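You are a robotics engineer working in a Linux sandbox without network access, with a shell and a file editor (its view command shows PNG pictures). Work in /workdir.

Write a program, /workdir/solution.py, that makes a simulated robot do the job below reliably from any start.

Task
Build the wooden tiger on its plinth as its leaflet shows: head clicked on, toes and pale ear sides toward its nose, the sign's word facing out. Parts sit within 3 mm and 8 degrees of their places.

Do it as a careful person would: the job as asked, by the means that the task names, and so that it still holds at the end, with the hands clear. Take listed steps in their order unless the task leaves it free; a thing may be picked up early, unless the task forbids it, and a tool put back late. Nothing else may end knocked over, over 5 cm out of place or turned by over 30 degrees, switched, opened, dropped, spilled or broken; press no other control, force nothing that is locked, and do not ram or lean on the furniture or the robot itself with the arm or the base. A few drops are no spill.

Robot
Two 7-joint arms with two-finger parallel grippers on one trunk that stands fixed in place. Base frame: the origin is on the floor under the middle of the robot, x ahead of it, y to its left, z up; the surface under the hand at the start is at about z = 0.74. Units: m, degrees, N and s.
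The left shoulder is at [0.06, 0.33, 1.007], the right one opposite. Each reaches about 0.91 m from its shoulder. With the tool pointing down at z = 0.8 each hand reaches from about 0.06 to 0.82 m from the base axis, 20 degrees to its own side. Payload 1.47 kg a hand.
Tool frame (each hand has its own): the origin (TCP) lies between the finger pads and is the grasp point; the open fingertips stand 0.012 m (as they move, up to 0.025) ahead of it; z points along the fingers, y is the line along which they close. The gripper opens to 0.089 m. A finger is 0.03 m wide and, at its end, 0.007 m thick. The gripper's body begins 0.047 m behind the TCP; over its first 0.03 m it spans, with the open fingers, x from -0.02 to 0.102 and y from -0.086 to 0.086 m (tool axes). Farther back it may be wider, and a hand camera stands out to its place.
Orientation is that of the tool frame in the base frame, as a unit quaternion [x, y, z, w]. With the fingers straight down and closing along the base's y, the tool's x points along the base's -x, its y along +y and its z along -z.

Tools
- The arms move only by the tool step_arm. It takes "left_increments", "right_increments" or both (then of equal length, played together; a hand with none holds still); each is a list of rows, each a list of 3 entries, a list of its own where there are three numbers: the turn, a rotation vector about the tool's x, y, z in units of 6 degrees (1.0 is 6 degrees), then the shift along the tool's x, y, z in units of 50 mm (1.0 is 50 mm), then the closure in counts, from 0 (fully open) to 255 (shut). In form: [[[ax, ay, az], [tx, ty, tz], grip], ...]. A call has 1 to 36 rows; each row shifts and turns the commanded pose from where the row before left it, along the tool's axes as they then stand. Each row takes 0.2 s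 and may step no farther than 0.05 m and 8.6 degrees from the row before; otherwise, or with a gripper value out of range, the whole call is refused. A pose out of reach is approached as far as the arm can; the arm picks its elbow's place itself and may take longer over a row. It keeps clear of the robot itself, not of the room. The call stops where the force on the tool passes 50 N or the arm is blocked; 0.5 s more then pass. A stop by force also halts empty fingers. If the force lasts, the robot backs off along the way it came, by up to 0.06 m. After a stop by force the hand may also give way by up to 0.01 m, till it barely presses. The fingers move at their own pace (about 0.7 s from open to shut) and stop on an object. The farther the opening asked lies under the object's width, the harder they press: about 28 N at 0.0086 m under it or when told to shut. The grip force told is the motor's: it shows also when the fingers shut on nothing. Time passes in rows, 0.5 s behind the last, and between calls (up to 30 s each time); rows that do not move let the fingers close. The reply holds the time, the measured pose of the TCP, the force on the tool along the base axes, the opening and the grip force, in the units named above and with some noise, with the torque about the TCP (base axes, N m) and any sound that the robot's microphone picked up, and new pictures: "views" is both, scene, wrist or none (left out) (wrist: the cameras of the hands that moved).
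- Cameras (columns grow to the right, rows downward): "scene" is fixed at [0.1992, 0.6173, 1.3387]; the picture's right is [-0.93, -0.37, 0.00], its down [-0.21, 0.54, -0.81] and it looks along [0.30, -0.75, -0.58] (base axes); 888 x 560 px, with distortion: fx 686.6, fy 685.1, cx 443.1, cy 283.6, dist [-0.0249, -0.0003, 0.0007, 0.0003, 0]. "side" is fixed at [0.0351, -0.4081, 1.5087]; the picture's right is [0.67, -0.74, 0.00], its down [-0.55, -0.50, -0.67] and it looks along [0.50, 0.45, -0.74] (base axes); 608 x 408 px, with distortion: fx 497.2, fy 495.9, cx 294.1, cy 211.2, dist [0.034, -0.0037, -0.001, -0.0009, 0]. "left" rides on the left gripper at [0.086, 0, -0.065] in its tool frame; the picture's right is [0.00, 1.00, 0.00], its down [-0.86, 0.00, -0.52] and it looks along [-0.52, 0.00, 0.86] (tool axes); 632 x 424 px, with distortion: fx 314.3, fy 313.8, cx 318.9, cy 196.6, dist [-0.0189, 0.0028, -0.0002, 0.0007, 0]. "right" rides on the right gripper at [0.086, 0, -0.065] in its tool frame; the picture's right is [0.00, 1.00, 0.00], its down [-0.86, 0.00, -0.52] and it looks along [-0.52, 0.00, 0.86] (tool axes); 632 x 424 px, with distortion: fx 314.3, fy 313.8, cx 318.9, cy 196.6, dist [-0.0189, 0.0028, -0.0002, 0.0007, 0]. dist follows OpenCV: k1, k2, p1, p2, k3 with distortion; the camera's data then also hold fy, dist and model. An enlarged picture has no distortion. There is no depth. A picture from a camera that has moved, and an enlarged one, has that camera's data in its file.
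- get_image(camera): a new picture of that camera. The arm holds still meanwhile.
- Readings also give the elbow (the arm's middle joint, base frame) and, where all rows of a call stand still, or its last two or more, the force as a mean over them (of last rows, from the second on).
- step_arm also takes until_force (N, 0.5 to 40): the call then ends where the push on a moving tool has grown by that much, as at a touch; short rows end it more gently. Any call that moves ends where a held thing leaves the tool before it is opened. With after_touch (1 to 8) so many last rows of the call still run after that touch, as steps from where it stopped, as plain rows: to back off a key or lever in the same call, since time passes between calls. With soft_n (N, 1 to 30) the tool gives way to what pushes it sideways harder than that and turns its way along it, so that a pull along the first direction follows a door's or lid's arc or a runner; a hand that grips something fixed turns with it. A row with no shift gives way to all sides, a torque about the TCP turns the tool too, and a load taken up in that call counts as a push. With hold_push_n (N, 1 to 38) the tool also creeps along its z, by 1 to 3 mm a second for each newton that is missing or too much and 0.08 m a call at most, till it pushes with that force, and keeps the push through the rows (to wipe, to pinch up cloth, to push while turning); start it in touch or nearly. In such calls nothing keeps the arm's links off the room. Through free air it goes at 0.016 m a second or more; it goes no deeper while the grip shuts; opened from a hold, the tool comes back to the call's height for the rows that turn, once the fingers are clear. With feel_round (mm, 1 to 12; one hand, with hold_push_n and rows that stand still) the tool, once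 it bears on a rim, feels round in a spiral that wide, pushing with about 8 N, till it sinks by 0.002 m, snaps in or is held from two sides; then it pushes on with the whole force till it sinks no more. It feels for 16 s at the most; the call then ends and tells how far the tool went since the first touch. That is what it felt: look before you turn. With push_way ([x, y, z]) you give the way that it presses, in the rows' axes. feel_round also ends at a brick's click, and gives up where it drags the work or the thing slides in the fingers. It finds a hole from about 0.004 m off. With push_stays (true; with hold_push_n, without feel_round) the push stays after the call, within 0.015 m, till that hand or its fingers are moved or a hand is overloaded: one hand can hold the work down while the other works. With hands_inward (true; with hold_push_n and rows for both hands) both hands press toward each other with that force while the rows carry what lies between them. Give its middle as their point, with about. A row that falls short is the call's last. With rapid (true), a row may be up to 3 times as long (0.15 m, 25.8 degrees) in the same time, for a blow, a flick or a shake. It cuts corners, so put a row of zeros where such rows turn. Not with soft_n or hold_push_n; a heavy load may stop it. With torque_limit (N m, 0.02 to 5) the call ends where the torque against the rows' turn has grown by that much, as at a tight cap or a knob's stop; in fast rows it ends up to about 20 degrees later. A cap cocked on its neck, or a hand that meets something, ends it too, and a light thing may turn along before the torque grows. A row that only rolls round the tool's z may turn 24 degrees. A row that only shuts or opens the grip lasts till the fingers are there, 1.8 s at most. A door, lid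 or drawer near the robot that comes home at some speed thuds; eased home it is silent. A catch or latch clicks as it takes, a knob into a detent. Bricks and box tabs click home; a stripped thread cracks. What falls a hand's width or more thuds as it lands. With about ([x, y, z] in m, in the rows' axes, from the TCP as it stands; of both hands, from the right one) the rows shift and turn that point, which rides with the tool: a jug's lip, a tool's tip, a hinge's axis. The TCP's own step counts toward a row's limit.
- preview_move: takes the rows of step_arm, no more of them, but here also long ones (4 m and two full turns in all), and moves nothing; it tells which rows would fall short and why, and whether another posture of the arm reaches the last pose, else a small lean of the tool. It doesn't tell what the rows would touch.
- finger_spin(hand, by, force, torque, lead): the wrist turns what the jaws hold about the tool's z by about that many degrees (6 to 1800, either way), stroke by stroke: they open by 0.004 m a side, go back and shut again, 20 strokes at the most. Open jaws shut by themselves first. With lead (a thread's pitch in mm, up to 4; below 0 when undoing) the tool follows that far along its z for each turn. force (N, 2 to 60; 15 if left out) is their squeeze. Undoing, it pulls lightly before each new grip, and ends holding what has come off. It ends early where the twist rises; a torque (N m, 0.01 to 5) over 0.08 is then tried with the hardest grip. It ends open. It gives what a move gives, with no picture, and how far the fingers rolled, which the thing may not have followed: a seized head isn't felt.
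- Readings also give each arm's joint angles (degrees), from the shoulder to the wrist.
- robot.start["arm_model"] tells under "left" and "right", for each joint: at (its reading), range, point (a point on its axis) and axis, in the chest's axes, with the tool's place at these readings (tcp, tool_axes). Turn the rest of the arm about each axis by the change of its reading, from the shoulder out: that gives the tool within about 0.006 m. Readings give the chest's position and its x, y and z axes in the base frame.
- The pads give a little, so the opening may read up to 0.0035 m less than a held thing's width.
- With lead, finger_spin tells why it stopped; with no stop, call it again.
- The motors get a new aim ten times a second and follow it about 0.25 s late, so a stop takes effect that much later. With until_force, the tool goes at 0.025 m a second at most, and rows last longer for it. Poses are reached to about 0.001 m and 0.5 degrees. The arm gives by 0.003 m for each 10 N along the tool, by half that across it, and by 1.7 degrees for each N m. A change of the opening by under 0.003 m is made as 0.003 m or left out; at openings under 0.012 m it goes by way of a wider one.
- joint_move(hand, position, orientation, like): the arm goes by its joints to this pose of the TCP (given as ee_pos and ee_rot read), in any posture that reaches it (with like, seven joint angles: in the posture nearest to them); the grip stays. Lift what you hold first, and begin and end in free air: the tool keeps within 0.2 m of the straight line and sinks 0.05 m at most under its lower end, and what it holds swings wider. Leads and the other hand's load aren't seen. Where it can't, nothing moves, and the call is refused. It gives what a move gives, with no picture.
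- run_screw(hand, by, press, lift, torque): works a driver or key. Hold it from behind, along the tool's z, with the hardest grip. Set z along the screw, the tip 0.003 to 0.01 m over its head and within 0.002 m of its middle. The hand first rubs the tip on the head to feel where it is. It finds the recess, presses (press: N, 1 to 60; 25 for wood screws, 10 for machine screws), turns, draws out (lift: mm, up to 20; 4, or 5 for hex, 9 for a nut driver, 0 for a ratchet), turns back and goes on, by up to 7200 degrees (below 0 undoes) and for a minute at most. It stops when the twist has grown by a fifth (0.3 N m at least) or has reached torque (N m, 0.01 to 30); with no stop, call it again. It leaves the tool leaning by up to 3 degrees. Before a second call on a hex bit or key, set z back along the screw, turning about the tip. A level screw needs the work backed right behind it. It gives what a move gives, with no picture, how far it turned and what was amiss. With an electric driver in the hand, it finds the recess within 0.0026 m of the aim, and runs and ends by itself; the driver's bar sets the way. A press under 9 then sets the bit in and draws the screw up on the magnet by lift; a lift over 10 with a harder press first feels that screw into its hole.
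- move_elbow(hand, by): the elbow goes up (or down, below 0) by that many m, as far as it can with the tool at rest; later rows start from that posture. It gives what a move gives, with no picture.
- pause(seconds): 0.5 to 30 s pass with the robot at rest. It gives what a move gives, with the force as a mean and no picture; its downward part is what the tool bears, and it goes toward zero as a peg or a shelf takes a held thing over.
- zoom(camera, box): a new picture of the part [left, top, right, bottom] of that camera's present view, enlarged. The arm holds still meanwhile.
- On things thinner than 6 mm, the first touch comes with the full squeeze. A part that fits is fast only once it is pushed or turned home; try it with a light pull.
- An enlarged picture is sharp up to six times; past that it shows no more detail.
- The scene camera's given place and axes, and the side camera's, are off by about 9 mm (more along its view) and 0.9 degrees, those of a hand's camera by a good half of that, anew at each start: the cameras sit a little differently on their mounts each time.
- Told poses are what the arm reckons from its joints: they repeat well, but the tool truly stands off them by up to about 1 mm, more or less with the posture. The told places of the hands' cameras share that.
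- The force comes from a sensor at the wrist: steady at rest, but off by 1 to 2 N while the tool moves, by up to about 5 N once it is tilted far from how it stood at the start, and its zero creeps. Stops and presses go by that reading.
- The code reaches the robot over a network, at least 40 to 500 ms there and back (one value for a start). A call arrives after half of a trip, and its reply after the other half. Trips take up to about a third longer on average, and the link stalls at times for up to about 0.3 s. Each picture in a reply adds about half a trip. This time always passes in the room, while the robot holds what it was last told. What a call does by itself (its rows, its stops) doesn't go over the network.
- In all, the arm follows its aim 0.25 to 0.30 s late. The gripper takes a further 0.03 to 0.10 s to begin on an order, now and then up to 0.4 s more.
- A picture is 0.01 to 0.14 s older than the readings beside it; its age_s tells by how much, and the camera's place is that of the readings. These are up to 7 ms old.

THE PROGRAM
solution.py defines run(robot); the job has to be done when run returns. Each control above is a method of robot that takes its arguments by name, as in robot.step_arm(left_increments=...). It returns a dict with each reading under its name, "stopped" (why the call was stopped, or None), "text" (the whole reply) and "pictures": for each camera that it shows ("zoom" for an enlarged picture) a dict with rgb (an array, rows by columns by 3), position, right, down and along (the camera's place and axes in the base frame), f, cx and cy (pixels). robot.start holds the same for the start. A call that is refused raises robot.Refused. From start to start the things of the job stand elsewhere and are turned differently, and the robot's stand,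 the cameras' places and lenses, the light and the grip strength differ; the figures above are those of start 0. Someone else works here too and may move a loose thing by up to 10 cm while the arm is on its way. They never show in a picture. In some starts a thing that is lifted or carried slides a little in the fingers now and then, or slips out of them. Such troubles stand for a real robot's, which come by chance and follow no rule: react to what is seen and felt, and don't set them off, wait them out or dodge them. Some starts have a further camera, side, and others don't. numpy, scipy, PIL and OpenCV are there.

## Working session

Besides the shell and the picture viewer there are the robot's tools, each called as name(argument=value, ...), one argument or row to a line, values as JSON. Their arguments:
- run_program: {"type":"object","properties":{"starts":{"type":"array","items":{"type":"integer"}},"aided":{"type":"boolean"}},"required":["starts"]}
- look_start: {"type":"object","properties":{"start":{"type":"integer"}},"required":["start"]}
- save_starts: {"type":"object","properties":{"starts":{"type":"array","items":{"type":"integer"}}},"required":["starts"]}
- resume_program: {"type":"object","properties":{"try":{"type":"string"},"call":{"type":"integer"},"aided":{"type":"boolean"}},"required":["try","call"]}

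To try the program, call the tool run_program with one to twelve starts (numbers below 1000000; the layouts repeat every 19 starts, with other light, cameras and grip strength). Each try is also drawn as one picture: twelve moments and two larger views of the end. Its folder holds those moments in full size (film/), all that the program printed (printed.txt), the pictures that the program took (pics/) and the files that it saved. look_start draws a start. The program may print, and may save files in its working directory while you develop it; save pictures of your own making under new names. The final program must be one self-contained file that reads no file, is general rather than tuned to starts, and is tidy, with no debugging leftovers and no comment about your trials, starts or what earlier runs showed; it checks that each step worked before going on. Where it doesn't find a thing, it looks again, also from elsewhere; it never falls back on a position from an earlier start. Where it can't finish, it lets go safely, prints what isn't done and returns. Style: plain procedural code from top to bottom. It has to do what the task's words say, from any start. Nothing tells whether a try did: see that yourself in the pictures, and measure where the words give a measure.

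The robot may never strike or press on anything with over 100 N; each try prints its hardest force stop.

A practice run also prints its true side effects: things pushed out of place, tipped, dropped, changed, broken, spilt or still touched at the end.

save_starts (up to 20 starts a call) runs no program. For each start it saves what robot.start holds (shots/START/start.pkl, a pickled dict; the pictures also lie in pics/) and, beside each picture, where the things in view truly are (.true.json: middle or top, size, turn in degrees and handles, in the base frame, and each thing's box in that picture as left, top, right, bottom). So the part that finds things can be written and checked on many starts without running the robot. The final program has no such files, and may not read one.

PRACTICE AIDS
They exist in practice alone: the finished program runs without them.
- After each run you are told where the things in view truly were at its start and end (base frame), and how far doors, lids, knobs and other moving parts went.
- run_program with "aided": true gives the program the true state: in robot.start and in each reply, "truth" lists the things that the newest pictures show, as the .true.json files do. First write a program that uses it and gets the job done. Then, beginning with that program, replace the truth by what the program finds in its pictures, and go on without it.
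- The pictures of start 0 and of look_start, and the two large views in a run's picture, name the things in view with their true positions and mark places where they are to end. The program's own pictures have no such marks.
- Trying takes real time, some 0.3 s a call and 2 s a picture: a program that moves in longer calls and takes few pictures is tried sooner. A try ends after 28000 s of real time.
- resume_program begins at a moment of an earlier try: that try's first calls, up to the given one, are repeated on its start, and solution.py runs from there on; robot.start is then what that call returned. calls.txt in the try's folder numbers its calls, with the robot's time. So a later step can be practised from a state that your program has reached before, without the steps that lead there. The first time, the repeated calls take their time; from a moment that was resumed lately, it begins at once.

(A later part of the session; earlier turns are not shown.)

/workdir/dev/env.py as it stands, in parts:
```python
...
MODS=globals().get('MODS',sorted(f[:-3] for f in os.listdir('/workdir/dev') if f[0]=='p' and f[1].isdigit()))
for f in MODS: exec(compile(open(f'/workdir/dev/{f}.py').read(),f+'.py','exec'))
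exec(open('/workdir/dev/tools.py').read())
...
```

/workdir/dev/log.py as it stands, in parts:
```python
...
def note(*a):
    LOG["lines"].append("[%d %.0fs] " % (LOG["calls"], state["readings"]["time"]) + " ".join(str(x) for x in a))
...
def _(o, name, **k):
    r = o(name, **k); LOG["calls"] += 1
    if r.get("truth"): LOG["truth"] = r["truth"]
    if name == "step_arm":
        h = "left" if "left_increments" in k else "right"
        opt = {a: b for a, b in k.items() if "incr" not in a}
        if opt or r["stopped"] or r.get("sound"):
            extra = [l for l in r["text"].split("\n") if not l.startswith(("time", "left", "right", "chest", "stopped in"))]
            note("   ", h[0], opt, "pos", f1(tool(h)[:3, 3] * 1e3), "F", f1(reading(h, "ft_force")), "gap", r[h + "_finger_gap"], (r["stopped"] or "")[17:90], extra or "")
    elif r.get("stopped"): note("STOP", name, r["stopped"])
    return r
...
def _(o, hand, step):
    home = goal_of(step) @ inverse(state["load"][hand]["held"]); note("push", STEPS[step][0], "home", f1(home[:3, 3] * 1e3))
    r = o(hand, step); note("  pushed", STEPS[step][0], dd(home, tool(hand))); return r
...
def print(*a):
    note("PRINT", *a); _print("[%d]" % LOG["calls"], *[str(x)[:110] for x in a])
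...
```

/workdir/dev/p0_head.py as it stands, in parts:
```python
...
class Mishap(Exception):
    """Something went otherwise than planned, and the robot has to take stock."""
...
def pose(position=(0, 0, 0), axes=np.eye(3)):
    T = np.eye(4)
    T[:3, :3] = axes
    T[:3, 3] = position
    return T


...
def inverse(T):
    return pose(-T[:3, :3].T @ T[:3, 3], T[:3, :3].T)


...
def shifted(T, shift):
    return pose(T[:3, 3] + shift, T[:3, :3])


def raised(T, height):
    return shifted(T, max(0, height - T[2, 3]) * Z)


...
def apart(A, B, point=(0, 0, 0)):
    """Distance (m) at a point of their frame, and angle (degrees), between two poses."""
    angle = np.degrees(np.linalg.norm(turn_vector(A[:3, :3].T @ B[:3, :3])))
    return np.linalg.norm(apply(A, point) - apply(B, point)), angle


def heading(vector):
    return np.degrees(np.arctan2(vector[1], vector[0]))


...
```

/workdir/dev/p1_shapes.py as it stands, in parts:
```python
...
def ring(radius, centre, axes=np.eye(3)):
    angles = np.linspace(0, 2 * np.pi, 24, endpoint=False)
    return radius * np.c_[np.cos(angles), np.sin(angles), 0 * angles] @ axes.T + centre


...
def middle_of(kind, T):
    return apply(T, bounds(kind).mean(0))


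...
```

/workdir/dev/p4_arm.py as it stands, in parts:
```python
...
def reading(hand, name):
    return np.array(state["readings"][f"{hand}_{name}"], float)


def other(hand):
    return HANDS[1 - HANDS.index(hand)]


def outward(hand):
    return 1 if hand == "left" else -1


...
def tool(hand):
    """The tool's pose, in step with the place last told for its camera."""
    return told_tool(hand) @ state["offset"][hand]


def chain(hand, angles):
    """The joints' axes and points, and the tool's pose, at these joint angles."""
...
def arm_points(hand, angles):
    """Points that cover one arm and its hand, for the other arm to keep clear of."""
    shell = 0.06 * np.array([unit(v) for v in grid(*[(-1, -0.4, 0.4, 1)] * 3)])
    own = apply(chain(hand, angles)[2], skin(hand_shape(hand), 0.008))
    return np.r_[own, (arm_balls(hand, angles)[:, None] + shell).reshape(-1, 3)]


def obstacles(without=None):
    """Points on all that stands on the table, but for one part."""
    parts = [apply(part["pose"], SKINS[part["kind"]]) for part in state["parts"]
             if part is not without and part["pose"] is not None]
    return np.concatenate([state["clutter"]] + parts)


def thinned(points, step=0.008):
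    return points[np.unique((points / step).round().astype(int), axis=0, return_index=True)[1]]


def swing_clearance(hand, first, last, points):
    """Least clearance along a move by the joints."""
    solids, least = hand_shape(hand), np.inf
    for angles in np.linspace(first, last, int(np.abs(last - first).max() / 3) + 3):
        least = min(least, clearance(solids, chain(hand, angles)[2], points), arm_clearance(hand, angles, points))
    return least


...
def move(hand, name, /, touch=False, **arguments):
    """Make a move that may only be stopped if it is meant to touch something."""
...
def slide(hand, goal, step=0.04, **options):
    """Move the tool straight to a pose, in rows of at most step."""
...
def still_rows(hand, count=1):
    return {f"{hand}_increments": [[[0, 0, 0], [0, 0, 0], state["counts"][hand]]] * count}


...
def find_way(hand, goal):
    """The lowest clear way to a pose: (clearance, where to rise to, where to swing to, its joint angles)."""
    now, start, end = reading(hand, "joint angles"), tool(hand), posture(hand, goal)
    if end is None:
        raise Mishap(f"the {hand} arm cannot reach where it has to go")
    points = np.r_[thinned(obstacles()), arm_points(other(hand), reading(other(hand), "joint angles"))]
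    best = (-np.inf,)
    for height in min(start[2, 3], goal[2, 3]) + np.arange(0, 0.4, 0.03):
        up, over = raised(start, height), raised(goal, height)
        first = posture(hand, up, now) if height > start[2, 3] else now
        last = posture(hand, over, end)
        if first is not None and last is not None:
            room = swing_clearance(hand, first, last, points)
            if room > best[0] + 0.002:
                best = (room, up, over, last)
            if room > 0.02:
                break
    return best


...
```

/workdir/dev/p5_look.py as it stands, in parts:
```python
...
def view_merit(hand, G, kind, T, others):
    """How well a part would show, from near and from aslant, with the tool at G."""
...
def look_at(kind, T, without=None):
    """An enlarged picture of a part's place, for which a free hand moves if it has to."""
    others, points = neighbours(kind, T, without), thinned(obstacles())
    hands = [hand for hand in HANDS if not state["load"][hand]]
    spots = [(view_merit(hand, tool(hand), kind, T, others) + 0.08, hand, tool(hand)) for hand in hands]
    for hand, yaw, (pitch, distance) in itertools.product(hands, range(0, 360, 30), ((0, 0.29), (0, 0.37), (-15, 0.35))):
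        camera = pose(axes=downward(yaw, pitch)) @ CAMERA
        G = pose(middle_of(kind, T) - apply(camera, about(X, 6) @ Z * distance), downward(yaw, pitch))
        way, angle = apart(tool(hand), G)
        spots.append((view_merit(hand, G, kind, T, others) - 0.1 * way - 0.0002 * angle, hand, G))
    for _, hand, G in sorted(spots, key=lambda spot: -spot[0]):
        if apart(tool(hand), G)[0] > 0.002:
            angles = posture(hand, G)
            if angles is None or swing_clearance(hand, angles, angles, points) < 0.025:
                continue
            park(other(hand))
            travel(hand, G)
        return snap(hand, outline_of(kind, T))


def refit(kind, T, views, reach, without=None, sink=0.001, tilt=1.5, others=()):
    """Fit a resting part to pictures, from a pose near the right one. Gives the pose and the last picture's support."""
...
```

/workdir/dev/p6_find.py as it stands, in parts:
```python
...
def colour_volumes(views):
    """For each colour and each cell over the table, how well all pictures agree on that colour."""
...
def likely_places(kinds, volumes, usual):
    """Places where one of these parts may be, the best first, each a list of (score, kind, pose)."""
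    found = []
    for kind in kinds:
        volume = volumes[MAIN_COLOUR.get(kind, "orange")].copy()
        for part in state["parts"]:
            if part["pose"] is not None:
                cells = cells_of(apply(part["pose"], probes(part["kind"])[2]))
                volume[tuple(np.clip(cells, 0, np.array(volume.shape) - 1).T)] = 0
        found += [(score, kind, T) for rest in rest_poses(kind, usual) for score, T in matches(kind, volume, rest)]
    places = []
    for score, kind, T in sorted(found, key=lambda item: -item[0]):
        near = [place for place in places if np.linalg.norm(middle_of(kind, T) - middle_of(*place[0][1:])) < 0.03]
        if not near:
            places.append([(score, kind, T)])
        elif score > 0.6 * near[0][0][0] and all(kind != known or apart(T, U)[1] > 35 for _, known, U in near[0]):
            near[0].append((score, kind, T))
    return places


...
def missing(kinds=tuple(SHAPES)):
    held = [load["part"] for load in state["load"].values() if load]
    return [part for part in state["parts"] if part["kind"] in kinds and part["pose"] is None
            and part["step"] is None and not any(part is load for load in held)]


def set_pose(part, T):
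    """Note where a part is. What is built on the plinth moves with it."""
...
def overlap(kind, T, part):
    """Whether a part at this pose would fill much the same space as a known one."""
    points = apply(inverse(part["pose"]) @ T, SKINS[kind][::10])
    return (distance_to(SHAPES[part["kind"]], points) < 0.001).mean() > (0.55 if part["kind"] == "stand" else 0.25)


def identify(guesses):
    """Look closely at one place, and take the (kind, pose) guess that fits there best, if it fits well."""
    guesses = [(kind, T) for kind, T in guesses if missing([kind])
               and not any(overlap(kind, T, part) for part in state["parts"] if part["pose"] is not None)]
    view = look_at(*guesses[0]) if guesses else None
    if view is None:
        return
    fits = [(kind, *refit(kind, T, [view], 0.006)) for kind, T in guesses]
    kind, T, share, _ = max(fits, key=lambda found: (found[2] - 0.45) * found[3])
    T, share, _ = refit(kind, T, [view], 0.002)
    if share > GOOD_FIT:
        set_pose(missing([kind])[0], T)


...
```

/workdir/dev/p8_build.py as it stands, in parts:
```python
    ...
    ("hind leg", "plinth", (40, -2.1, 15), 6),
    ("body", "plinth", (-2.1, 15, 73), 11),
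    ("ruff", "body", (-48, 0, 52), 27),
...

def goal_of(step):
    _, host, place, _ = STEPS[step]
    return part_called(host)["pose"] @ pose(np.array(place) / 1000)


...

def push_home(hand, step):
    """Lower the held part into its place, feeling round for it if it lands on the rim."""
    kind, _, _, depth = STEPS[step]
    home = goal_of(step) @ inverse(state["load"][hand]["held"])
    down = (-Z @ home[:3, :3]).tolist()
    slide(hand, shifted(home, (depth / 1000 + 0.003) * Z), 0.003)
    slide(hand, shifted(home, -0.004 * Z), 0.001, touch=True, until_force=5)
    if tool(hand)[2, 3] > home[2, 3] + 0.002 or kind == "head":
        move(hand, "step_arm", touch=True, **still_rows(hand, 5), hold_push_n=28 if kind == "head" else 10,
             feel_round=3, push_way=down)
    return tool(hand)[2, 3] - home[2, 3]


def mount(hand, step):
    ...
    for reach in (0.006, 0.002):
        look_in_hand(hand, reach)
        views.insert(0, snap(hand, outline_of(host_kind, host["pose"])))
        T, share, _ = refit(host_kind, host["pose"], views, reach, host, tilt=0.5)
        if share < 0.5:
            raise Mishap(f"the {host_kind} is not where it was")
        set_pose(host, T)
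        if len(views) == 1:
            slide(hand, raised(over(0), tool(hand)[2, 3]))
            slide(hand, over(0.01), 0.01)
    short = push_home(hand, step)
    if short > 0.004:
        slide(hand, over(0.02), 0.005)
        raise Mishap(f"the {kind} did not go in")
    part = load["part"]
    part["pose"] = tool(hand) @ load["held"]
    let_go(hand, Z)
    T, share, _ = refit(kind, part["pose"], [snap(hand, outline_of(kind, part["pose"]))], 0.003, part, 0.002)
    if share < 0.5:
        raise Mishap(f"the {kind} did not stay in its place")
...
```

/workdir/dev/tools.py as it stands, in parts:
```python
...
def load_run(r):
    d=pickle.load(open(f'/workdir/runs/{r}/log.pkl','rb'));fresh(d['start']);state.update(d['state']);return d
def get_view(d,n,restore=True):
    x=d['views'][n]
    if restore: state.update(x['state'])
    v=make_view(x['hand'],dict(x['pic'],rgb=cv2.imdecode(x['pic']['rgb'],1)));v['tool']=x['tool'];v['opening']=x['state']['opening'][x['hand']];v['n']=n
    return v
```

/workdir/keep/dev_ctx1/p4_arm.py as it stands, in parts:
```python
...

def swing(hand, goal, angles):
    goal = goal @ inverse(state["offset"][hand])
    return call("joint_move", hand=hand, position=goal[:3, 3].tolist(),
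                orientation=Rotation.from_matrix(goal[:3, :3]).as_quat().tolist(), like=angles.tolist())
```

```bash
cd /workdir; cat > dev/ed.py <<'EOF'
def sub(f,a,b,n=1):
    f='/workdir/dev/'+f+'.py';s=open(f).read(); assert a in s,(f,a); open(f,'w').write(s.replace(a,b) if n==0 else s.replace(a,b,n))
def redef(f,name,new):
    import re
    f='/workdir/dev/'+f+'.py';s=open(f).read();a=s.index('def '+name+'(')
    m=re.search(r'\n\n\n(?=\S)',s[a:]);b=a+m.start()+1 if m else len(s)
    open(f,'w').write(s[:a]+new.strip('\n')+'\n'+s[b:] if new else s[:a]+s[b+2:])
EOF
cd dev; python - <<'EOF'
from ed import *
sub('p6_find','''elif score > 0.6 * near[0][0][0] and all(kind != known or apart(T, U)[1] > 35 for _, known, U in near[0]):''','''elif score > 0.6 * near[0][0][0] and all(kind != known or apart(T, U)[1] > 15 for _, known, U in near[0]):''')
redef('p6_find','identify','''
def best_fit(guesses, view):
    """The kind, pose and support of the (kind, pose) guess that a picture bears out best."""
    for reach, kept in ((0.005, 6), (0.003, 2), (0.0015, 1)):
        fits = [(kind, *refit(kind, T, [view], reach)) for kind, T in guesses]
        fits.sort(key=lambda found: (0.45 - found[2]) * found[3])
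        guesses = [found[:2] for found in fits[:kept]]
    return fits[0][:3]


def identify(guesses):
    """Look closely at one place, and note the part that one of the (kind, pose) guesses finds there."""
    known = [part for part in state["parts"] if part["pose"] is not None]
    guesses = [(kind, T) for kind, T in guesses if missing([kind]) and not any(overlap(kind, T, part) for part in known)]
    view = look_at(*guesses[0]) if guesses else None
    if view is not None:
        kind, T, share = best_fit(guesses[:80], view)
        if share > GOOD_FIT:
            set_pose(missing([kind])[0], T)
''')
redef('p4_arm','travel','''
def swing(hand, goal, angles):
    """Go to a pose by the joints, in as many pieces as it takes to keep each near a straight line."""
    path = np.linspace(reading(hand, "joint angles"), angles, 25)
    poses = [chain(hand, values)[2] for values in path[:-1]] + [goal @ inverse(state["offset"][hand])]
    places = np.array([T[:3, 3] for T in poses])
    first = 0
    while first < len(path) - 1:
        last = len(path) - 1
        while True:
            piece = places[first:last + 1]
            astray = np.linalg.norm(piece - np.linspace(piece[0], piece[-1], len(piece)), axis=1).max()
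            if astray < 0.12 and piece[:, 2].min() > piece[[0, -1], 2].min() - 0.03:
                break
            last = (first + last + 1) // 2
        move(hand, "joint_move", hand=hand, position=places[last].tolist(), like=path[last].tolist(),
             orientation=Rotation.from_matrix(poses[last][:3, :3]).as_quat().tolist())
        first = last


def travel(hand, goal):
    """Bring the tool to a pose, rising over what stands in the way."""
    if apart(tool(hand), goal)[0] < 0.002 and apart(tool(hand), goal)[1] < 2:
        return
    room, *way = find_way(hand, goal)
    if room < 0.004:
        raise Mishap(f"the {hand} arm has no clear way")
    up, over, angles = way
    if up[2, 3] > tool(hand)[2, 3] + 0.001:
        slide(hand, up)
    swing(hand, over, angles)
    if over[2, 3] > goal[2, 3] + 0.001:
        slide(hand, goal, 0.02)
''')
sub('p4_arm','''    points = np.r_[thinned(obstacles()), arm_points(other(hand), reading(other(hand), "joint angles"))]
    best''','''    points = np.r_[thinned(obstacles()), arm_points(other(hand), reading(other(hand), "joint angles"))]
    best''')
sub('p5_look','''    hands = [hand for hand in HANDS if not state["load"][hand]]
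    spots = [(view_merit(hand, tool(hand), kind, T, others) + 0.08, hand, tool(hand)) for hand in hands]
    for hand, yaw, (pitch, distance) in itertools.product(hands,''','''    spots = [(view_merit(hand, tool(hand), kind, T, others) + 0.05, hand, tool(hand)) for hand in HANDS]
    for hand, yaw, (pitch, distance) in itertools.product(HANDS,''')
sub('p5_look','''            if angles is None or swing_clearance(hand, angles, angles, points) < 0.025:
                continue''','''            if angles is None or swing_clearance(hand, angles, angles, points) < 0.025 or G[1, 3] * outward(hand) < -0.2:
                continue''')
sub('p5_look','for which a free hand moves','for which a hand moves')
sub('p8_build','15), 6)','14), 7)',0)
sub('p8_build','(-2.1, 15, 73)','(-2.1, 15, 72)')
redef('p8_build','push_home','''
def settle(hand, T):
    """Move the held part to a pose, and on till its foot stands truly there."""
    held = state["load"][hand]["held"]
    for _ in range(4):
        slide(hand, T @ inverse(held), 0.003)
        if np.linalg.norm(((tool(hand) @ held) - T)[:2, 3]) < 0.00025:
            break


def press(hand, force):
    """Push the held part straight down for a moment, then take the load off the arm."""
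    reply = move(hand, "step_arm", touch=True, **still_rows(hand, 8), hold_push_n=force, push_way=(-tool(hand)[2, :3]).tolist())
    slide(hand, shifted(tool(hand), reading(hand, "ft_force") * (0.00015, 0.00015, 0.00025)), 0.003)
    return reply


def push_home(hand, step):
    """Lower the held part into its place, tapping round for it where it lands on the rim. Tells whether it went in."""
    kind, _, _, depth = STEPS[step]
    goal, held = goal_of(step), state["load"][hand]["held"]
    for offset in TAPS:
        aim = goal @ pose(offset)
        settle(hand, shifted(aim, (depth / 1000 + 0.002) * Z))
        slide(hand, shifted(aim, -0.003 * Z) @ inverse(held), 0.0007, touch=True, until_force=4)
        if (tool(hand) @ held - goal)[2, 3] < depth / 1000 - 0.0035:
            press(hand, 28 if kind == "head" else 8)
            return (tool(hand) @ held - goal)[2, 3] < 0.0025
    return False
''')
sub('p8_build','''def goal_of(''','''# Where to tap for a hole: at its measured place, then on two rings round it.
TAPS = np.r_[np.zeros((1, 3)), ring(0.0008, 0)[[0, 12, 4, 16, 8, 20]], ring(0.0015, 0)[1::2]]


def goal_of(''')
sub('p8_build','''            slide(hand, raised(over(0), tool(hand)[2, 3]))
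            slide(hand, over(0.01), 0.01)
    short = push_home(hand, step)
    if short > 0.004:''','''            travel(hand, over(0.008))
    if not push_home(hand, step):''')
sub('p8_build','12),\n]\n\n\n# Where to tap','12),\n]\n# Where to tap')
sub('log','''    r = o(name, **k); LOG["calls"] += 1''','''    try: r = o(name, **k)
    except Exception as e: note("REFUSED", name, k if name != "step_arm" else "", [f1(reading(h, "joint angles"), 0) for h in HANDS], e); raise
    LOG["calls"] += 1''')
sub('log','''opt = {a: b for a, b in k.items() if "incr" not in a}
        if opt or''','''opt = {a[:7]: b for a, b in k.items() if "incr" not in a and a != "push_way"}
        if opt and opt != {"until_f": 7} or''')
sub('log','''"F", f1(reading(h, "ft_force")), "gap", r[h + "_finger_gap"], (r["stopped"] or "")[17:90]''','''"F", f1(reading(h, "ft_force")), f1(reading(h, "torque"), 2), "gap", r[h + "_finger_gap"], "TOUCH" if "as much as was asked" in (r["stopped"] or "") else (r["stopped"] or "")[17:120]''')
sub('log','''note("push", STEPS[step][0], "home", f1(home[:3, 3] * 1e3))''','''note("push", STEPS[step][0], "home", f1(home[:3, 3] * 1e3)); LOG["home"] = home[:3, 3]''')
sub('log','''"pos", f1(tool(h)[:3, 3] * 1e3)''','''"rel", f1((tool(h)[:3, 3] - LOG.get("home", 0)) * 1e3)''')
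EOF
cd ..; cat > dev/t_id.py <<'EOF'
exec(open('/workdir/dev/env.py').read())
for r in sys.argv[1:]:
    d=load_run(r);fin=dict(d['state'])
    ns=sorted({e[3][0] for e in d['events'] if 'leg' in e[1] and e[3][0]<20})
    V=[get_view(d,n) for n in range(2,10)]
    get_view(d,ns[0]);vol=colour_volumes(V);places=likely_places(('front leg','hind leg'),vol,True)
    T=[t for v in d['views'][:24] for t in v['truth'] or [] if 'leg' in t['name']]
    for n in ns:
        v=get_view(d,n);g0=[e for e in d['events'] if e[3]==[n]][0]
        pl=min(places,key=lambda p:np.linalg.norm(middle_of(*p[0][1:])-middle_of(g0[1],g0[2])))
        t=time.time();k,U,sh=best_fit([(k,U) for _,k,U in pl][:80],v)
        tr=min(T,key=lambda t:np.linalg.norm(t['centre']-middle_of(k,U)))
        print(r,n,len(pl),'%.0fs'%(time.time()-t),k,'%.0f %.2f'%(heading(U[:3,0]),sh),'true',tr['name'],tr['yaw'])
EOF
export OMP_NUM_THREADS=1 OPENBLAS_NUM_THREADS=1; python dev/t_id.py 007_start0 007_start10 > /tmp/o1 2>&1 & python dev/t_id.py 007_start6; wait; cat /tmp/o1
```

```text
007_start6 13 31 2s hind leg -39 0.94 true hind leg -39.0
007_start6 14 31 2s front leg 162 0.95 true front leg 162.0
007_start6 15 31 2s front leg 129 0.91 true front leg 129.0
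007_start6 16 32 2s hind leg 15 0.88 true hind leg 14.0
007_start0 13 32 2s hind leg -33 0.94 true hind leg -33.0
007_start0 14 31 2s front leg -50 0.99 true front leg -51.0
007_start0 15 31 3s hind leg -106 0.95 true hind leg -106.0
007_start0 16 30 2s front leg 3 0.95 true front leg 2.0
007_start10 13 31 2s hind leg 3 0.98 true hind leg 3.0
007_start10 14 33 2s hind leg -8 0.98 true hind leg -8.0
007_start10 15 31 2s front leg 149 0.97 true front leg 149.0
007_start10 16 30 2s front leg 123 0.98 true front leg 123.0
```

```bash
cd /workdir && ls && ls dev runs && cat mk.sh && wc -l dev/p*.py dev/log.py
```

```text
dev
keep
mk.sh
ortho.py
pics
runs
sheet.py
shots
show.py
solution.py
start0
truth.py
dev:
ba.py
base0.py
cal1.py
cal2.py
cal3.py
cal4.py
cal5.py
cal6.py
ed.py
env.py
ex1.py
ex2.py
ex3.py
ex4.py
log.py
models_par.py
p0_head.py
p1_shapes.py
p2_hand.py
p3_fit.py
p4_arm.py
p5_look.py
p6_find.py
p7_plan.py
p8_build.py
t_clutter.py
t_find.py
t_id.py
t_plan.py
tools.py

runs:
002_start16
003_start4
004_start4
004_start5
005_start4
006_start0
006_start1
006_start10
006_start13
006_start14
006_start17
006_start2
006_start3
006_start4
006_start5
006_start7
006_start9
007_start0
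007_start10
007_start6
008_start0
#!/bin/bash
cd /workdir; cat dev/p[0-9]_*.py > solution.py; for f in "$@"; do cat dev/$f.py >> solution.py; done; python -c "import ast;ast.parse(open('solution.py').read())"; wc -l solution.py
   93 dev/p0_head.py
  175 dev/p1_shapes.py
   41 dev/p2_hand.py
  175 dev/p3_fit.py
  244 dev/p4_arm.py
  168 dev/p5_look.py
  254 dev/p6_find.py
  189 dev/p7_plan.py
  265 dev/p8_build.py
   94 dev/log.py
 1698 total
```

```bash
cd /workdir && cat dev/p0_head.py dev/p1_shapes.py dev/p2_hand.py dev/p3_fit.py
```

```text
"""Build the wooden tiger on its plinth, in the order of its leaflet."""
import functools
import itertools

import cv2
import numpy as np
from scipy import ndimage
from scipy.spatial import ConvexHull, cKDTree
from scipy.spatial.transform import Rotation

HANDS = ("left", "right")
X, Y, Z = np.eye(3)
state = {}


class Mishap(Exception):
    """Something went otherwise than planned, and the robot has to take stock."""


# ---------------------------------------------------------------- poses

def pose(position=(0, 0, 0), axes=np.eye(3)):
    T = np.eye(4)
    T[:3, :3] = axes
    T[:3, 3] = position
    return T


def turn(vector):
    """Rotation matrix of a rotation vector in radians."""
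    return cv2.Rodrigues(np.asarray(vector, float))[0]


def about(axis, degrees):
    return turn(np.asarray(axis) * np.radians(degrees))


def turn_vector(axes):
    return Rotation.from_matrix(axes).as_rotvec()


def inverse(T):
    return pose(-T[:3, :3].T @ T[:3, 3], T[:3, :3].T)


def apply(T, points):
    return np.asarray(points) @ T[:3, :3].T + T[:3, 3]


def shifted(T, shift):
    return pose(T[:3, 3] + shift, T[:3, :3])


def raised(T, height):
    return shifted(T, max(0, height - T[2, 3]) * Z)


def nudged(T, twist, centre):
    """T, turned by twist[3:] about centre and shifted by twist[:3]."""
    R = turn(twist[3:])
    return pose(centre + twist[:3] - R @ centre, R) @ T


def apart(A, B, point=(0, 0, 0)):
    """Distance (m) at a point of their frame, and angle (degrees), between two poses."""
    angle = np.degrees(np.linalg.norm(turn_vector(A[:3, :3].T @ B[:3, :3])))
    return np.linalg.norm(apply(A, point) - apply(B, point)), angle


def heading(vector):
    return np.degrees(np.arctan2(vector[1], vector[0]))


def lean(vector):
    """Degrees between a unit vector and straight up."""
    return np.degrees(np.arccos(np.clip(vector[2], -1, 1)))


def wrap(degrees):
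    return (degrees + 180) % 360 - 180


def unit(vector):
    return vector / max(np.linalg.norm(vector), 1e-12)


def grid(*values):
    return np.stack(np.meshgrid(*values, indexing="ij"), -1).reshape(-1, len(values)).astype(float)


def downward(yaw, pitch=0):
    """Tool axes with the camera's side at this heading and the fingers tipped toward it."""
    return about(Z, yaw) @ about(X, 180) @ about(Y, pitch)


# ---------------------------------------------------------------- shapes
# A part is a list of coloured convex solids, given in mm. Its origin lies under
# its middle, z points up and the finished tiger looks along -x.

def solid(points, colour, mark=False):
    """A convex solid. The rim of a mark shows even against the same colour."""
    points = np.asarray(points, float) / 1000
    planes = np.unique(ConvexHull(points).equations.round(7), axis=0)
    return {"points": points, "planes": planes, "colour": colour, "mark": mark}


def box(xs, ys, zs, radius=0.0):
    """Corner points of a box, whose edges may be rounded."""
    if not radius:
        return grid(xs, ys, zs)
    octant = np.array([unit(v) for v in grid(range(5), range(5), range(5)) if v.sum() == 4])
    core = grid(*[(low + radius, high - radius) for low, high in (xs, ys, zs)])
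    signs = grid(*[(-1, 1)] * 3)
    return (core[:, None] + radius * signs[:, None] * octant).reshape(-1, 3)


def ring(radius, centre, axes=np.eye(3)):
    angles = np.linspace(0, 2 * np.pi, 24, endpoint=False)
    return radius * np.c_[np.cos(angles), np.sin(angles), 0 * angles] @ axes.T + centre


def turned(profile, x=0.0):
    """Stacked cones from rows of (height, radius, colour up to the next row)."""
    return [solid(np.r_[ring(r0, [x, 0, z0]), ring(r1, [x, 0, z1])], colour)
            for (z0, r0, colour), (z1, r1, _) in zip(profile, profile[1:])]


def spot(outline, normal, colour):
    """A flat mark on a face: paint, a face's own rim, or the mouth of a hole."""
    lift = np.asarray(normal) * 0.04
    return solid(np.r_[outline + lift, outline - lift], colour, mark=True)


def patch(x, y, z, length, width, colour):
    return spot(grid((x - length / 2, x + length / 2), (y - width / 2, y + width / 2), [z]), Z, colour)


def tenon(length, width, height, colour):
    """A square peg with a chamfered lower end."""
    x, y = length / 2, width / 2
    points = np.r_[grid((-x, x), (-y, y), (1, height)), grid((1 - x, x - 1), (1 - y, y - 1), [0])]
    return solid(points, colour)


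def dowel(x, radius, foot, top):
    return turned([(foot, radius, "wood"), (top - 1.5, radius, "wood"), (top, radius - 1.5, None)], x)


def plinth_shape():
    top = grid((-99.5, 99.5), (-57, 57), [21])
    solids = [solid(np.r_[box((-100, 100), (-57.5, 57.5), (0, 20.5)), top], "green"),
              patch(0, 0, 20.98, 199.5, 114.5, "green"), patch(0, -40.2, 21, 71.2, 7, "pocket")]
    return solids + [patch(x, y, 21, 37.1, 25.1, "pocket") for x in (-56.2, 40) for y in (-2.1, 32)]


def stand_shape():
    solids = [solid(box((-80, 80), (-47.5, 47.5), (0, 16)), "wood"), patch(0, 0, 15.98, 159, 94, "wood")]
    holes = [(0, -28, 71, 7), (-55, 25.3, 7, 11), (-5, 25.3, 7, 11), (45, 25.3, 8.6, 8.6)]
    return solids + [patch(x, y, 16, length, width, "hole") for x, y, length, width in holes]


def leg_shape(profile):
    paw = [tenon(36, 24, 3.9, "white"), solid(box((-18, 18), (-12, 12), (2.5, 14), 3), "white")]
    toes = [solid(box((-18.1, -10), (y - 0.5, y + 0.5), (6, 14.1)), "black") for y in (-4, 4)]
    top = spot(ring(profile[-1][1], [6, 0, 58]), Z, "orange")
    return paw + toes + turned(profile, 6) + dowel(6, 4, 58, 69) + [top]


def body_shape():
    solids = [solid(box((-70, 70), (-28, 28), (0, 52), 8.8), "orange"), patch(54.3, 0, 52.02, 8.8, 8.6, "hole")]
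    return solids + dowel(-48, 5, 52, 79) + [patch(x, 0, 52, 5.45, 38, "black") for x in range(-28, 57, 14)]


def ruff_shape():
    solids = turned([(0, 19.9, "white"), (3.8, 24.4, "white"), (11, 24.4, "white"), (14.8, 19.9, None)])
    for z, out in ((0, -0.02), (14.8, 0.02)):
        solids += [spot(ring(19.9, [0, 0, z]), Z, "white"), spot(ring(6.4, [0, 0, z + out]), Z, "bore")]
    return solids


def head_shape():
    solids = [solid(box((-25, 25), (-28, 28), (0, 46), 7.7), "orange"),
              solid(box((-38.9, -18), (-15, 15), (4.1, 21.8), 5.7), "white"),
              solid(box((-40, -35), (-5.3, 5.3), (16.7, 22.8), 1.5), "black"),
              spot(ring(5.6, [0, 0, 0]), Z, "hole")]
    for side in (-1, 1):
        solids += [patch(4, 15.5 * side, 46, 6.85, 10.85, "hole"),
                   spot(ring(6, [-25, 11.8 * side, 28.6], about(Y, 90)), X, "white"),
                   spot(ring(3.3, [-25.05, 11.8 * side, 28.6], about(Y, 90)), X, "black")]
    return solids


def ear_shape():
    disc = [ring(11.3, [x, 0, 22.6], about(Y, 90)) for x in (-3.87, 3.87)] + [grid((-3.87, 3.87), (-7, 7), [11])]
    pale = spot(ring(7.55, [-3.87, 0, 23.1], about(Y, 90)), X, "white")
    return [tenon(6, 10, 11, "wood"), solid(np.concatenate(disc), "black"), pale]


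def tail_shape():
    root = turned([(12, 7.95, "orange"), (15.2, 7.95, "orange"), (18.4, 6, "orange"), (22, 6, "black"),
                   (25, 6, "orange"), (30, 6, "black"), (33, 6, None)])
    path = [(0, 33, 0), (0, 33.9, 9), (4.06, 46.1, 30), (13.35, 56.5, 38), (20, 67.2, 18), (20, 76, 0)]
    rings = [ring(6, [x, 0, z], about(Y, slant)) for x, z, slant in path]
    bend = [solid(np.r_[a, b], "orange") for a, b in zip(rings, rings[1:])]
    tip = turned([(76, 6, "black"), (82.6, 6, "black"), (86.6, 3.75, None)], 20)
    return [tenon(8, 8, 12, "wood")] + root + bend + tip


def sign_shape():
    word = spot(grid((-31.1, 31.1), [-3], (14.3, 32.2)), Y, "white")
    return [tenon(70, 6, 34, "wood"), patch(0, 0, 34, 69.5, 5.5, "wood"), word]


SHAPES = {
    "plinth": plinth_shape(),
    "stand": stand_shape(),
    "front leg": leg_shape([(14, 9.4, "orange"), (39.8, 9.9, "black"), (42.6, 9.95, "orange"), (58, 10.9, None)]),
    "hind leg": leg_shape([(14, 9.5, "orange"), (26, 9.4, "orange"), (36, 12.4, "black"), (38.9, 13.35, "orange"),
                           (43, 13.75, "black"), (45.9, 13.9, "orange"), (50, 14, "black"),
                           (52.9, 13.85, "orange"), (58, 12.07, None)]),
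    "body": body_shape(),
    "ruff": ruff_shape(),
    "head": head_shape(),
    "ear": ear_shape(),
    "tail": tail_shape(),
    "sign": sign_shape(),
}


def corners(solids):
    return np.concatenate([body["points"] for body in solids])


@functools.cache
def bounds(kind):
    points = corners(SHAPES[kind])
    return np.array([points.min(0), points.max(0)])


def middle_of(kind, T):
    return apply(T, bounds(kind).mean(0))


def distance_to(solids, points):
    """Distance of points from a shape, negative inside, and a little short near its corners."""
    return np.min([(points @ body["planes"][:, :3].T + body["planes"][:, 3]).max(1) for body in solids], 0)


def lattice(solids, step, margin=0.0):
    """Evenly spaced points that fill the box round a shape."""
    points = corners(solids)
    low, high = points.min(0) - margin, points.max(0) + margin
    return grid(*[np.linspace(a, b, int(np.ceil((b - a) / step)) + 1) for a, b in zip(low, high)])


def skin(solids, step=0.003):
    """Points that cover a shape's surface."""
    found = []
    for body in solids:
        if not body["mark"]:
            points = lattice([body], step)
            heights = points @ body["planes"][:, :3].T + body["planes"][:, 3]
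            height, normal = heights.max(1), body["planes"][heights.argmax(1), :3]
            found.append((points - height[:, None] * normal)[np.abs(height) < step / 2])
    return np.concatenate(found)


SKINS = {kind: skin(solids) for kind, solids in SHAPES.items()}


def fingertip(gap):
    """How far the fingertips stand ahead of the TCP at this opening."""
    return np.sqrt(0.055 ** 2 - (gap / 2 - 0.0089) ** 2) - 0.030


def pad_shape(gap):
    """The two fingers' plates and their rubber faces, in the tool frame."""
    solids = []
    for width, inner, outer, short in ((15.5, 2, 7, 0), (15, 0, 2, 0.8)):
        tip, angles = fingertip(gap) * 1000 - short, np.radians([0, 30, 60, 90])
        rim = np.r_[[[width, tip - 40]], np.c_[width - 3 + 3 * np.cos(angles), tip - 3 + 3 * np.sin(angles)]]
        points = np.array([(x * side, gap * 500 + y, z) for x, z in rim for side in (-1, 1) for y in (inner, outer)])
        solids += [solid(points * (1, side, 1), "black") for side in (-1, 1)]
    return solids


@functools.lru_cache(64)
def finger_shape(gap):
    """Both fingers with their links, in the tool frame."""
    tip, half = fingertip(gap) * 1000, gap * 500
    swing = np.arcsin((half - 8.9) / 55)
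    elbow_y, elbow_z = 35 + 52 * np.sin(swing + 0.5), -82 + 52 * np.cos(swing + 0.5)
    pad = np.r_[grid((-15.5, 15.5), (half, half + 7), (tip - 42, tip - 2)), grid((-13.5, 13.5), (half, half + 7), [tip])]
    back = grid((-8.5, 8.5), (half + 7, half + 13.5), (tip - 42, tip - 8))
    link = np.r_[grid((-14, 14), (half + 2, half + 18), (tip - 52, tip - 41)),
                 grid((-8, 8), [elbow_y + 3], (elbow_z - 6, elbow_z + 9)), grid((-14, 14), (12, 45), [-75])]
    return [solid(points * (1, side, 1), "black") for points in (pad, back, link) for side in (-1, 1)]


# The gripper's body and flange, the box on its back, and the camera on its stalk.
PALM = [solid(points, "black") for points in (
    np.r_[box((-22, 22), (-49, 49), [-46]), box((-29, 29), (-51, 51), [-70]), ring(39, [0, 0, -145])],
    np.r_[ring(39, [0, 0, -145]), ring(40, [0, 0, -200])],
    box((-56, -25), (-16, 16), (-114, -78)),
    box((-11, 11), (-11, 11), (-23, 1)) @ about(Y, -31).T + (86, 0, -65),
    box((-5, 5), (-5, 5), (-80, 0)) @ about(Y, 58).T + (90, 0, -80),
)]
CAMERA = pose((0.086, 0, -0.065), about(Y, -31.1) @ about(Z, 90))
OPEN = 0.0889


# ---------------------------------------------------------------- fitting shapes to pictures

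# Redness, greenness and darkness that each colour has against the bare table.
TINTS = {"orange": (1, 0, 0), "wood": (0.5, 0, 0), "green": (-0.2, 1, 0), "white": (0, 0, -0.2),
         "black": (0, 0, 1), "hole": (0.6, 0, 1), "pocket": (-0.2, 1, 0), "bore": (0, 0, 0), None: (0, 0, 0)}


def camera_of(view):
    """The camera's pose in the base frame."""
    return view["tool"] @ state["camera"][view["hand"]]


def project(view, points):
    local = apply(inverse(camera_of(view)), points)
    depth = np.maximum(local[..., 2], 1e-3)
    return local[..., :2] / depth[..., None] * view["f"] + view["centre"], depth


def rays(view, pixels):
    """Directions through pixels, scaled to unit depth."""
    flat = (np.asarray(pixels, float) - view["centre"]) / view["f"]
    return np.c_[flat, np.ones(len(flat))] @ camera_of(view)[:3, :3].T


def in_picture(view, pixels, margin=0):
    return ((pixels >= margin) & (pixels <= view["size"] - 1 - margin)).all(-1)


def first_hits(view, pixels, placed):
    """For each pixel the index and depth of the nearest of the (solid, pose) pairs, or -1."""
    origin, directions = camera_of(view)[:3, 3], rays(view, pixels)
    index, depth = np.full(len(pixels), -1), np.full(len(pixels), np.inf)
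    for k, (body, T) in enumerate(placed):
        outline = project(view, apply(T, body["points"]))[0]
        near = np.flatnonzero(((pixels >= outline.min(0)) & (pixels <= outline.max(0))).all(1))
        if not len(near):
            continue
        normals = body["planes"][:, :3] @ T[:3, :3].T
        outside = normals @ (origin - T[:3, 3]) + body["planes"][:, 3]
        slope = directions[near] @ normals.T
        cross = -outside / np.where(np.abs(slope) < 1e-12, 1e-12, slope)
        enter = np.where(slope < 0, cross, 0).max(1)
        leave = np.where(slope >= 0, cross, np.inf).min(1)
        hit = (enter < leave) & (enter < depth[near])
        index[near[hit]], depth[near[hit]] = k, enter[hit]
    return index, depth


def outline_samples(view, solids, T, others, count):
    """Visible points on a shape's edges: place, outward direction in the picture, change of tint."""
    loops = []
    for body in solids:
        points = apply(T, body["points"])
        pixels = project(view, points)[0]
        order = cv2.convexHull(pixels.astype(np.float32), returnPoints=False)[:, 0]
        order = np.r_[order, order[0]]
        steps = np.diff(pixels[order], axis=0)
        loops.append((points[order], steps, np.r_[0, np.cumsum(np.linalg.norm(steps, axis=1))]))
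    spacing = max(2.5, sum(run[-1] for _, _, run in loops) / count)
    places, outward, owner = [], [], []
    for k, (points, steps, run) in enumerate(loops):
        along = np.arange(spacing / 2, run[-1], spacing)
        side = np.searchsorted(run, along) - 1
        length = np.diff(run)[side, None]
        places.append(points[side] + (along - run[side])[:, None] / length * (points[side + 1] - points[side]))
        outward.append(steps[side][:, ::-1] * (1, -1) / length)
        owner.append(np.full(len(along), k))
    places, outward, owner = np.concatenate(places), np.concatenate(outward), np.concatenate(owner)
    pixels, depth = project(view, places)
    placed = [(body, T) for body in solids] + others
    colours = np.array([body["colour"] for body, _ in placed] + [None])
    marks = np.array([body["mark"] for body, _ in placed] + [False])
    hits, hit_depth = first_hits(view, np.r_[pixels - outward, pixels + 2 * outward], placed)
    inner, outer = np.split(hits, 2)
    behind = hit_depth[len(pixels):] - depth
    keep = in_picture(view, pixels, 4) & (inner == owner) & (behind > -0.002)
    keep &= (colours[outer] != colours[owner]) | marks[owner] | (behind > 0.008)
    tints = np.array([TINTS[colour] for colour in colours], float)
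    return places[keep], outward[keep], (tints[owner] - tints[outer])[keep]


def edge_strength(view, pixels, outward, tint, half):
    """How much each step along the outward lines looks like the expected edge."""
    steps = np.arange(-half - 3, half + 4, dtype=float)
    lines = pixels[:, None] + steps[:, None] * outward[:, None]
    across = outward[:, None, ::-1] * (1, -1)
    colour = sum(cv2.remap(view["smooth"], (lines + side * across).astype(np.float32), None, cv2.INTER_LINEAR,
                           borderMode=cv2.BORDER_REPLICATE) for side in (-1.5, 0, 1.5)) / 3
    light = colour.sum(2) + 30
    red, green, blue = np.moveaxis(colour, 2, 0)
    tints = np.stack([(red - green) / light * 4, (2 * green - red - blue) / light * 2, -np.log(light)], 2)
    change = tints[:, :-6] - tints[:, 6:]
    size = np.linalg.norm(tint, axis=1, keepdims=True)
    agree = np.einsum("nkc,nc->nk", change, tint / np.maximum(size, 1e-6))
    gate = np.where(size > 0.25, np.clip(0.25 + agree * 5, 0.05, 1), 0.8)
    slope = np.linalg.norm(colour[:, 4:-2] - colour[:, 2:-4], axis=2)
    return slope, gate * slope / np.sqrt(light[:, 3:-3]) / 1.5


def edge_offsets(view, solids, T, others, reach, count=900):
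    """Where the picture's edges lie against a shape's, within reach (m) of them.

    Gives the points, the way in which each was measured, its offset (m) and its weight.
    """
    places, outward, tint = outline_samples(view, solids, T, others, count)
    if len(places) < 3:
        return np.zeros((0, 3)), np.zeros((0, 3)), np.zeros(0), np.zeros(0)
    pixels, depth = project(view, places)
    window = max(reach * view["f"] / np.median(depth), 2.0)
    half = int(np.ceil(window)) + 1
    slope, strength = edge_strength(view, pixels, outward, tint, half)
    steps = np.arange(1 - half, half)
    peak = (slope[:, 1:-1] >= slope[:, :-2]) & (slope[:, 1:-1] > slope[:, 2:])
    strength = np.minimum(strength[:, 1:-1], 3) * peak
    best = (strength * np.exp(-1.5 * (steps / window) ** 2)).argmax(1)
    rows = np.arange(len(best))
    before, top, after = (slope[rows, best + k] for k in range(3))
    offset = steps[best] + np.clip(0.5 * (after - before) / np.maximum(2 * top - before - after, 1e-6), -0.5, 0.5)
    weight = np.clip((strength[rows, best] - 0.15) / 0.6, 0, 1)
    axes = camera_of(view)[:3, :3]
    flat = (pixels - view["centre"]) / view["f"]
    ways = np.c_[outward, -(outward * flat).sum(1)] @ axes.T
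    return places, ways, offset * depth / view["f"], weight


def reaches(first):
    """Shrinking search distances for a fit."""
    return [max(first * 0.65 ** k, 0.0006) for k in range(3 + int(np.log(first / 0.0006) / np.log(1 / 0.65)))]


def solve(slopes, offsets, weights, scale, stiffness, pull):
    """Robust least squares with a Gaussian prior."""
    step = np.zeros(slopes.shape[1])
    for widen in (4, 2, 1, 1, 1):
        robust = weights / (1 + ((offsets - slopes @ step) / (scale * widen)) ** 2) ** 2 / scale ** 2
        step = np.linalg.solve(slopes.T @ (slopes * robust[:, None]) + stiffness,
                               slopes.T @ (robust * offsets) + stiffness @ pull)
    return step


def prior(shift, degrees, axes=np.eye(3)):
    """Stiffness of a pose that is known to within these amounts along and about the given axes."""
    sigma = np.r_[np.broadcast_to(shift, 3), np.radians(np.broadcast_to(degrees, 3))]
    both = np.kron(np.eye(2), axes)
    return both @ np.diag(sigma ** -2.0) @ both.T


def fit(solids, sightings, start, stiffness, reach):
    """Refine a pose on the pictures' edges.

    A sighting is (view, frame, others): the pose is sought in that frame, and the
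    (solid, pose) pairs of others may hide it.
    """
    middle = corners(solids).mean(0)
    T = start
    for window in reaches(reach):
        centre = apply(T, middle)
        rows = []
        for view, frame, others in sightings:
            places, ways, offset, weight = edge_offsets(view, solids, frame @ T, others, window)
            places, ways = apply(inverse(frame), places), ways @ frame[:3, :3]
            rows.append((np.c_[ways, np.cross(places - centre, ways)], offset, weight * 40 / max(len(weight), 100)))
        pull = np.r_[apply(start, middle) - centre, turn_vector(start[:3, :3] @ T[:3, :3].T)]
        T = nudged(T, solve(*map(np.concatenate, zip(*rows)), window / 2, stiffness, pull), centre)
    return T


def support(view, solids, T, others):
    """The share of a shape's visible edges that a picture bears out, and their length in steps."""
    _, _, offset, weight = edge_offsets(view, solids, T, others, 0.0006, np.inf)
    pixel = project(view, T[:3, 3])[1] / view["f"]
    found = (np.abs(offset) < 0.0003 + 0.6 * pixel) * np.minimum(2 * weight, 1)
    return found.sum() / max(len(found), 40), len(found)
```

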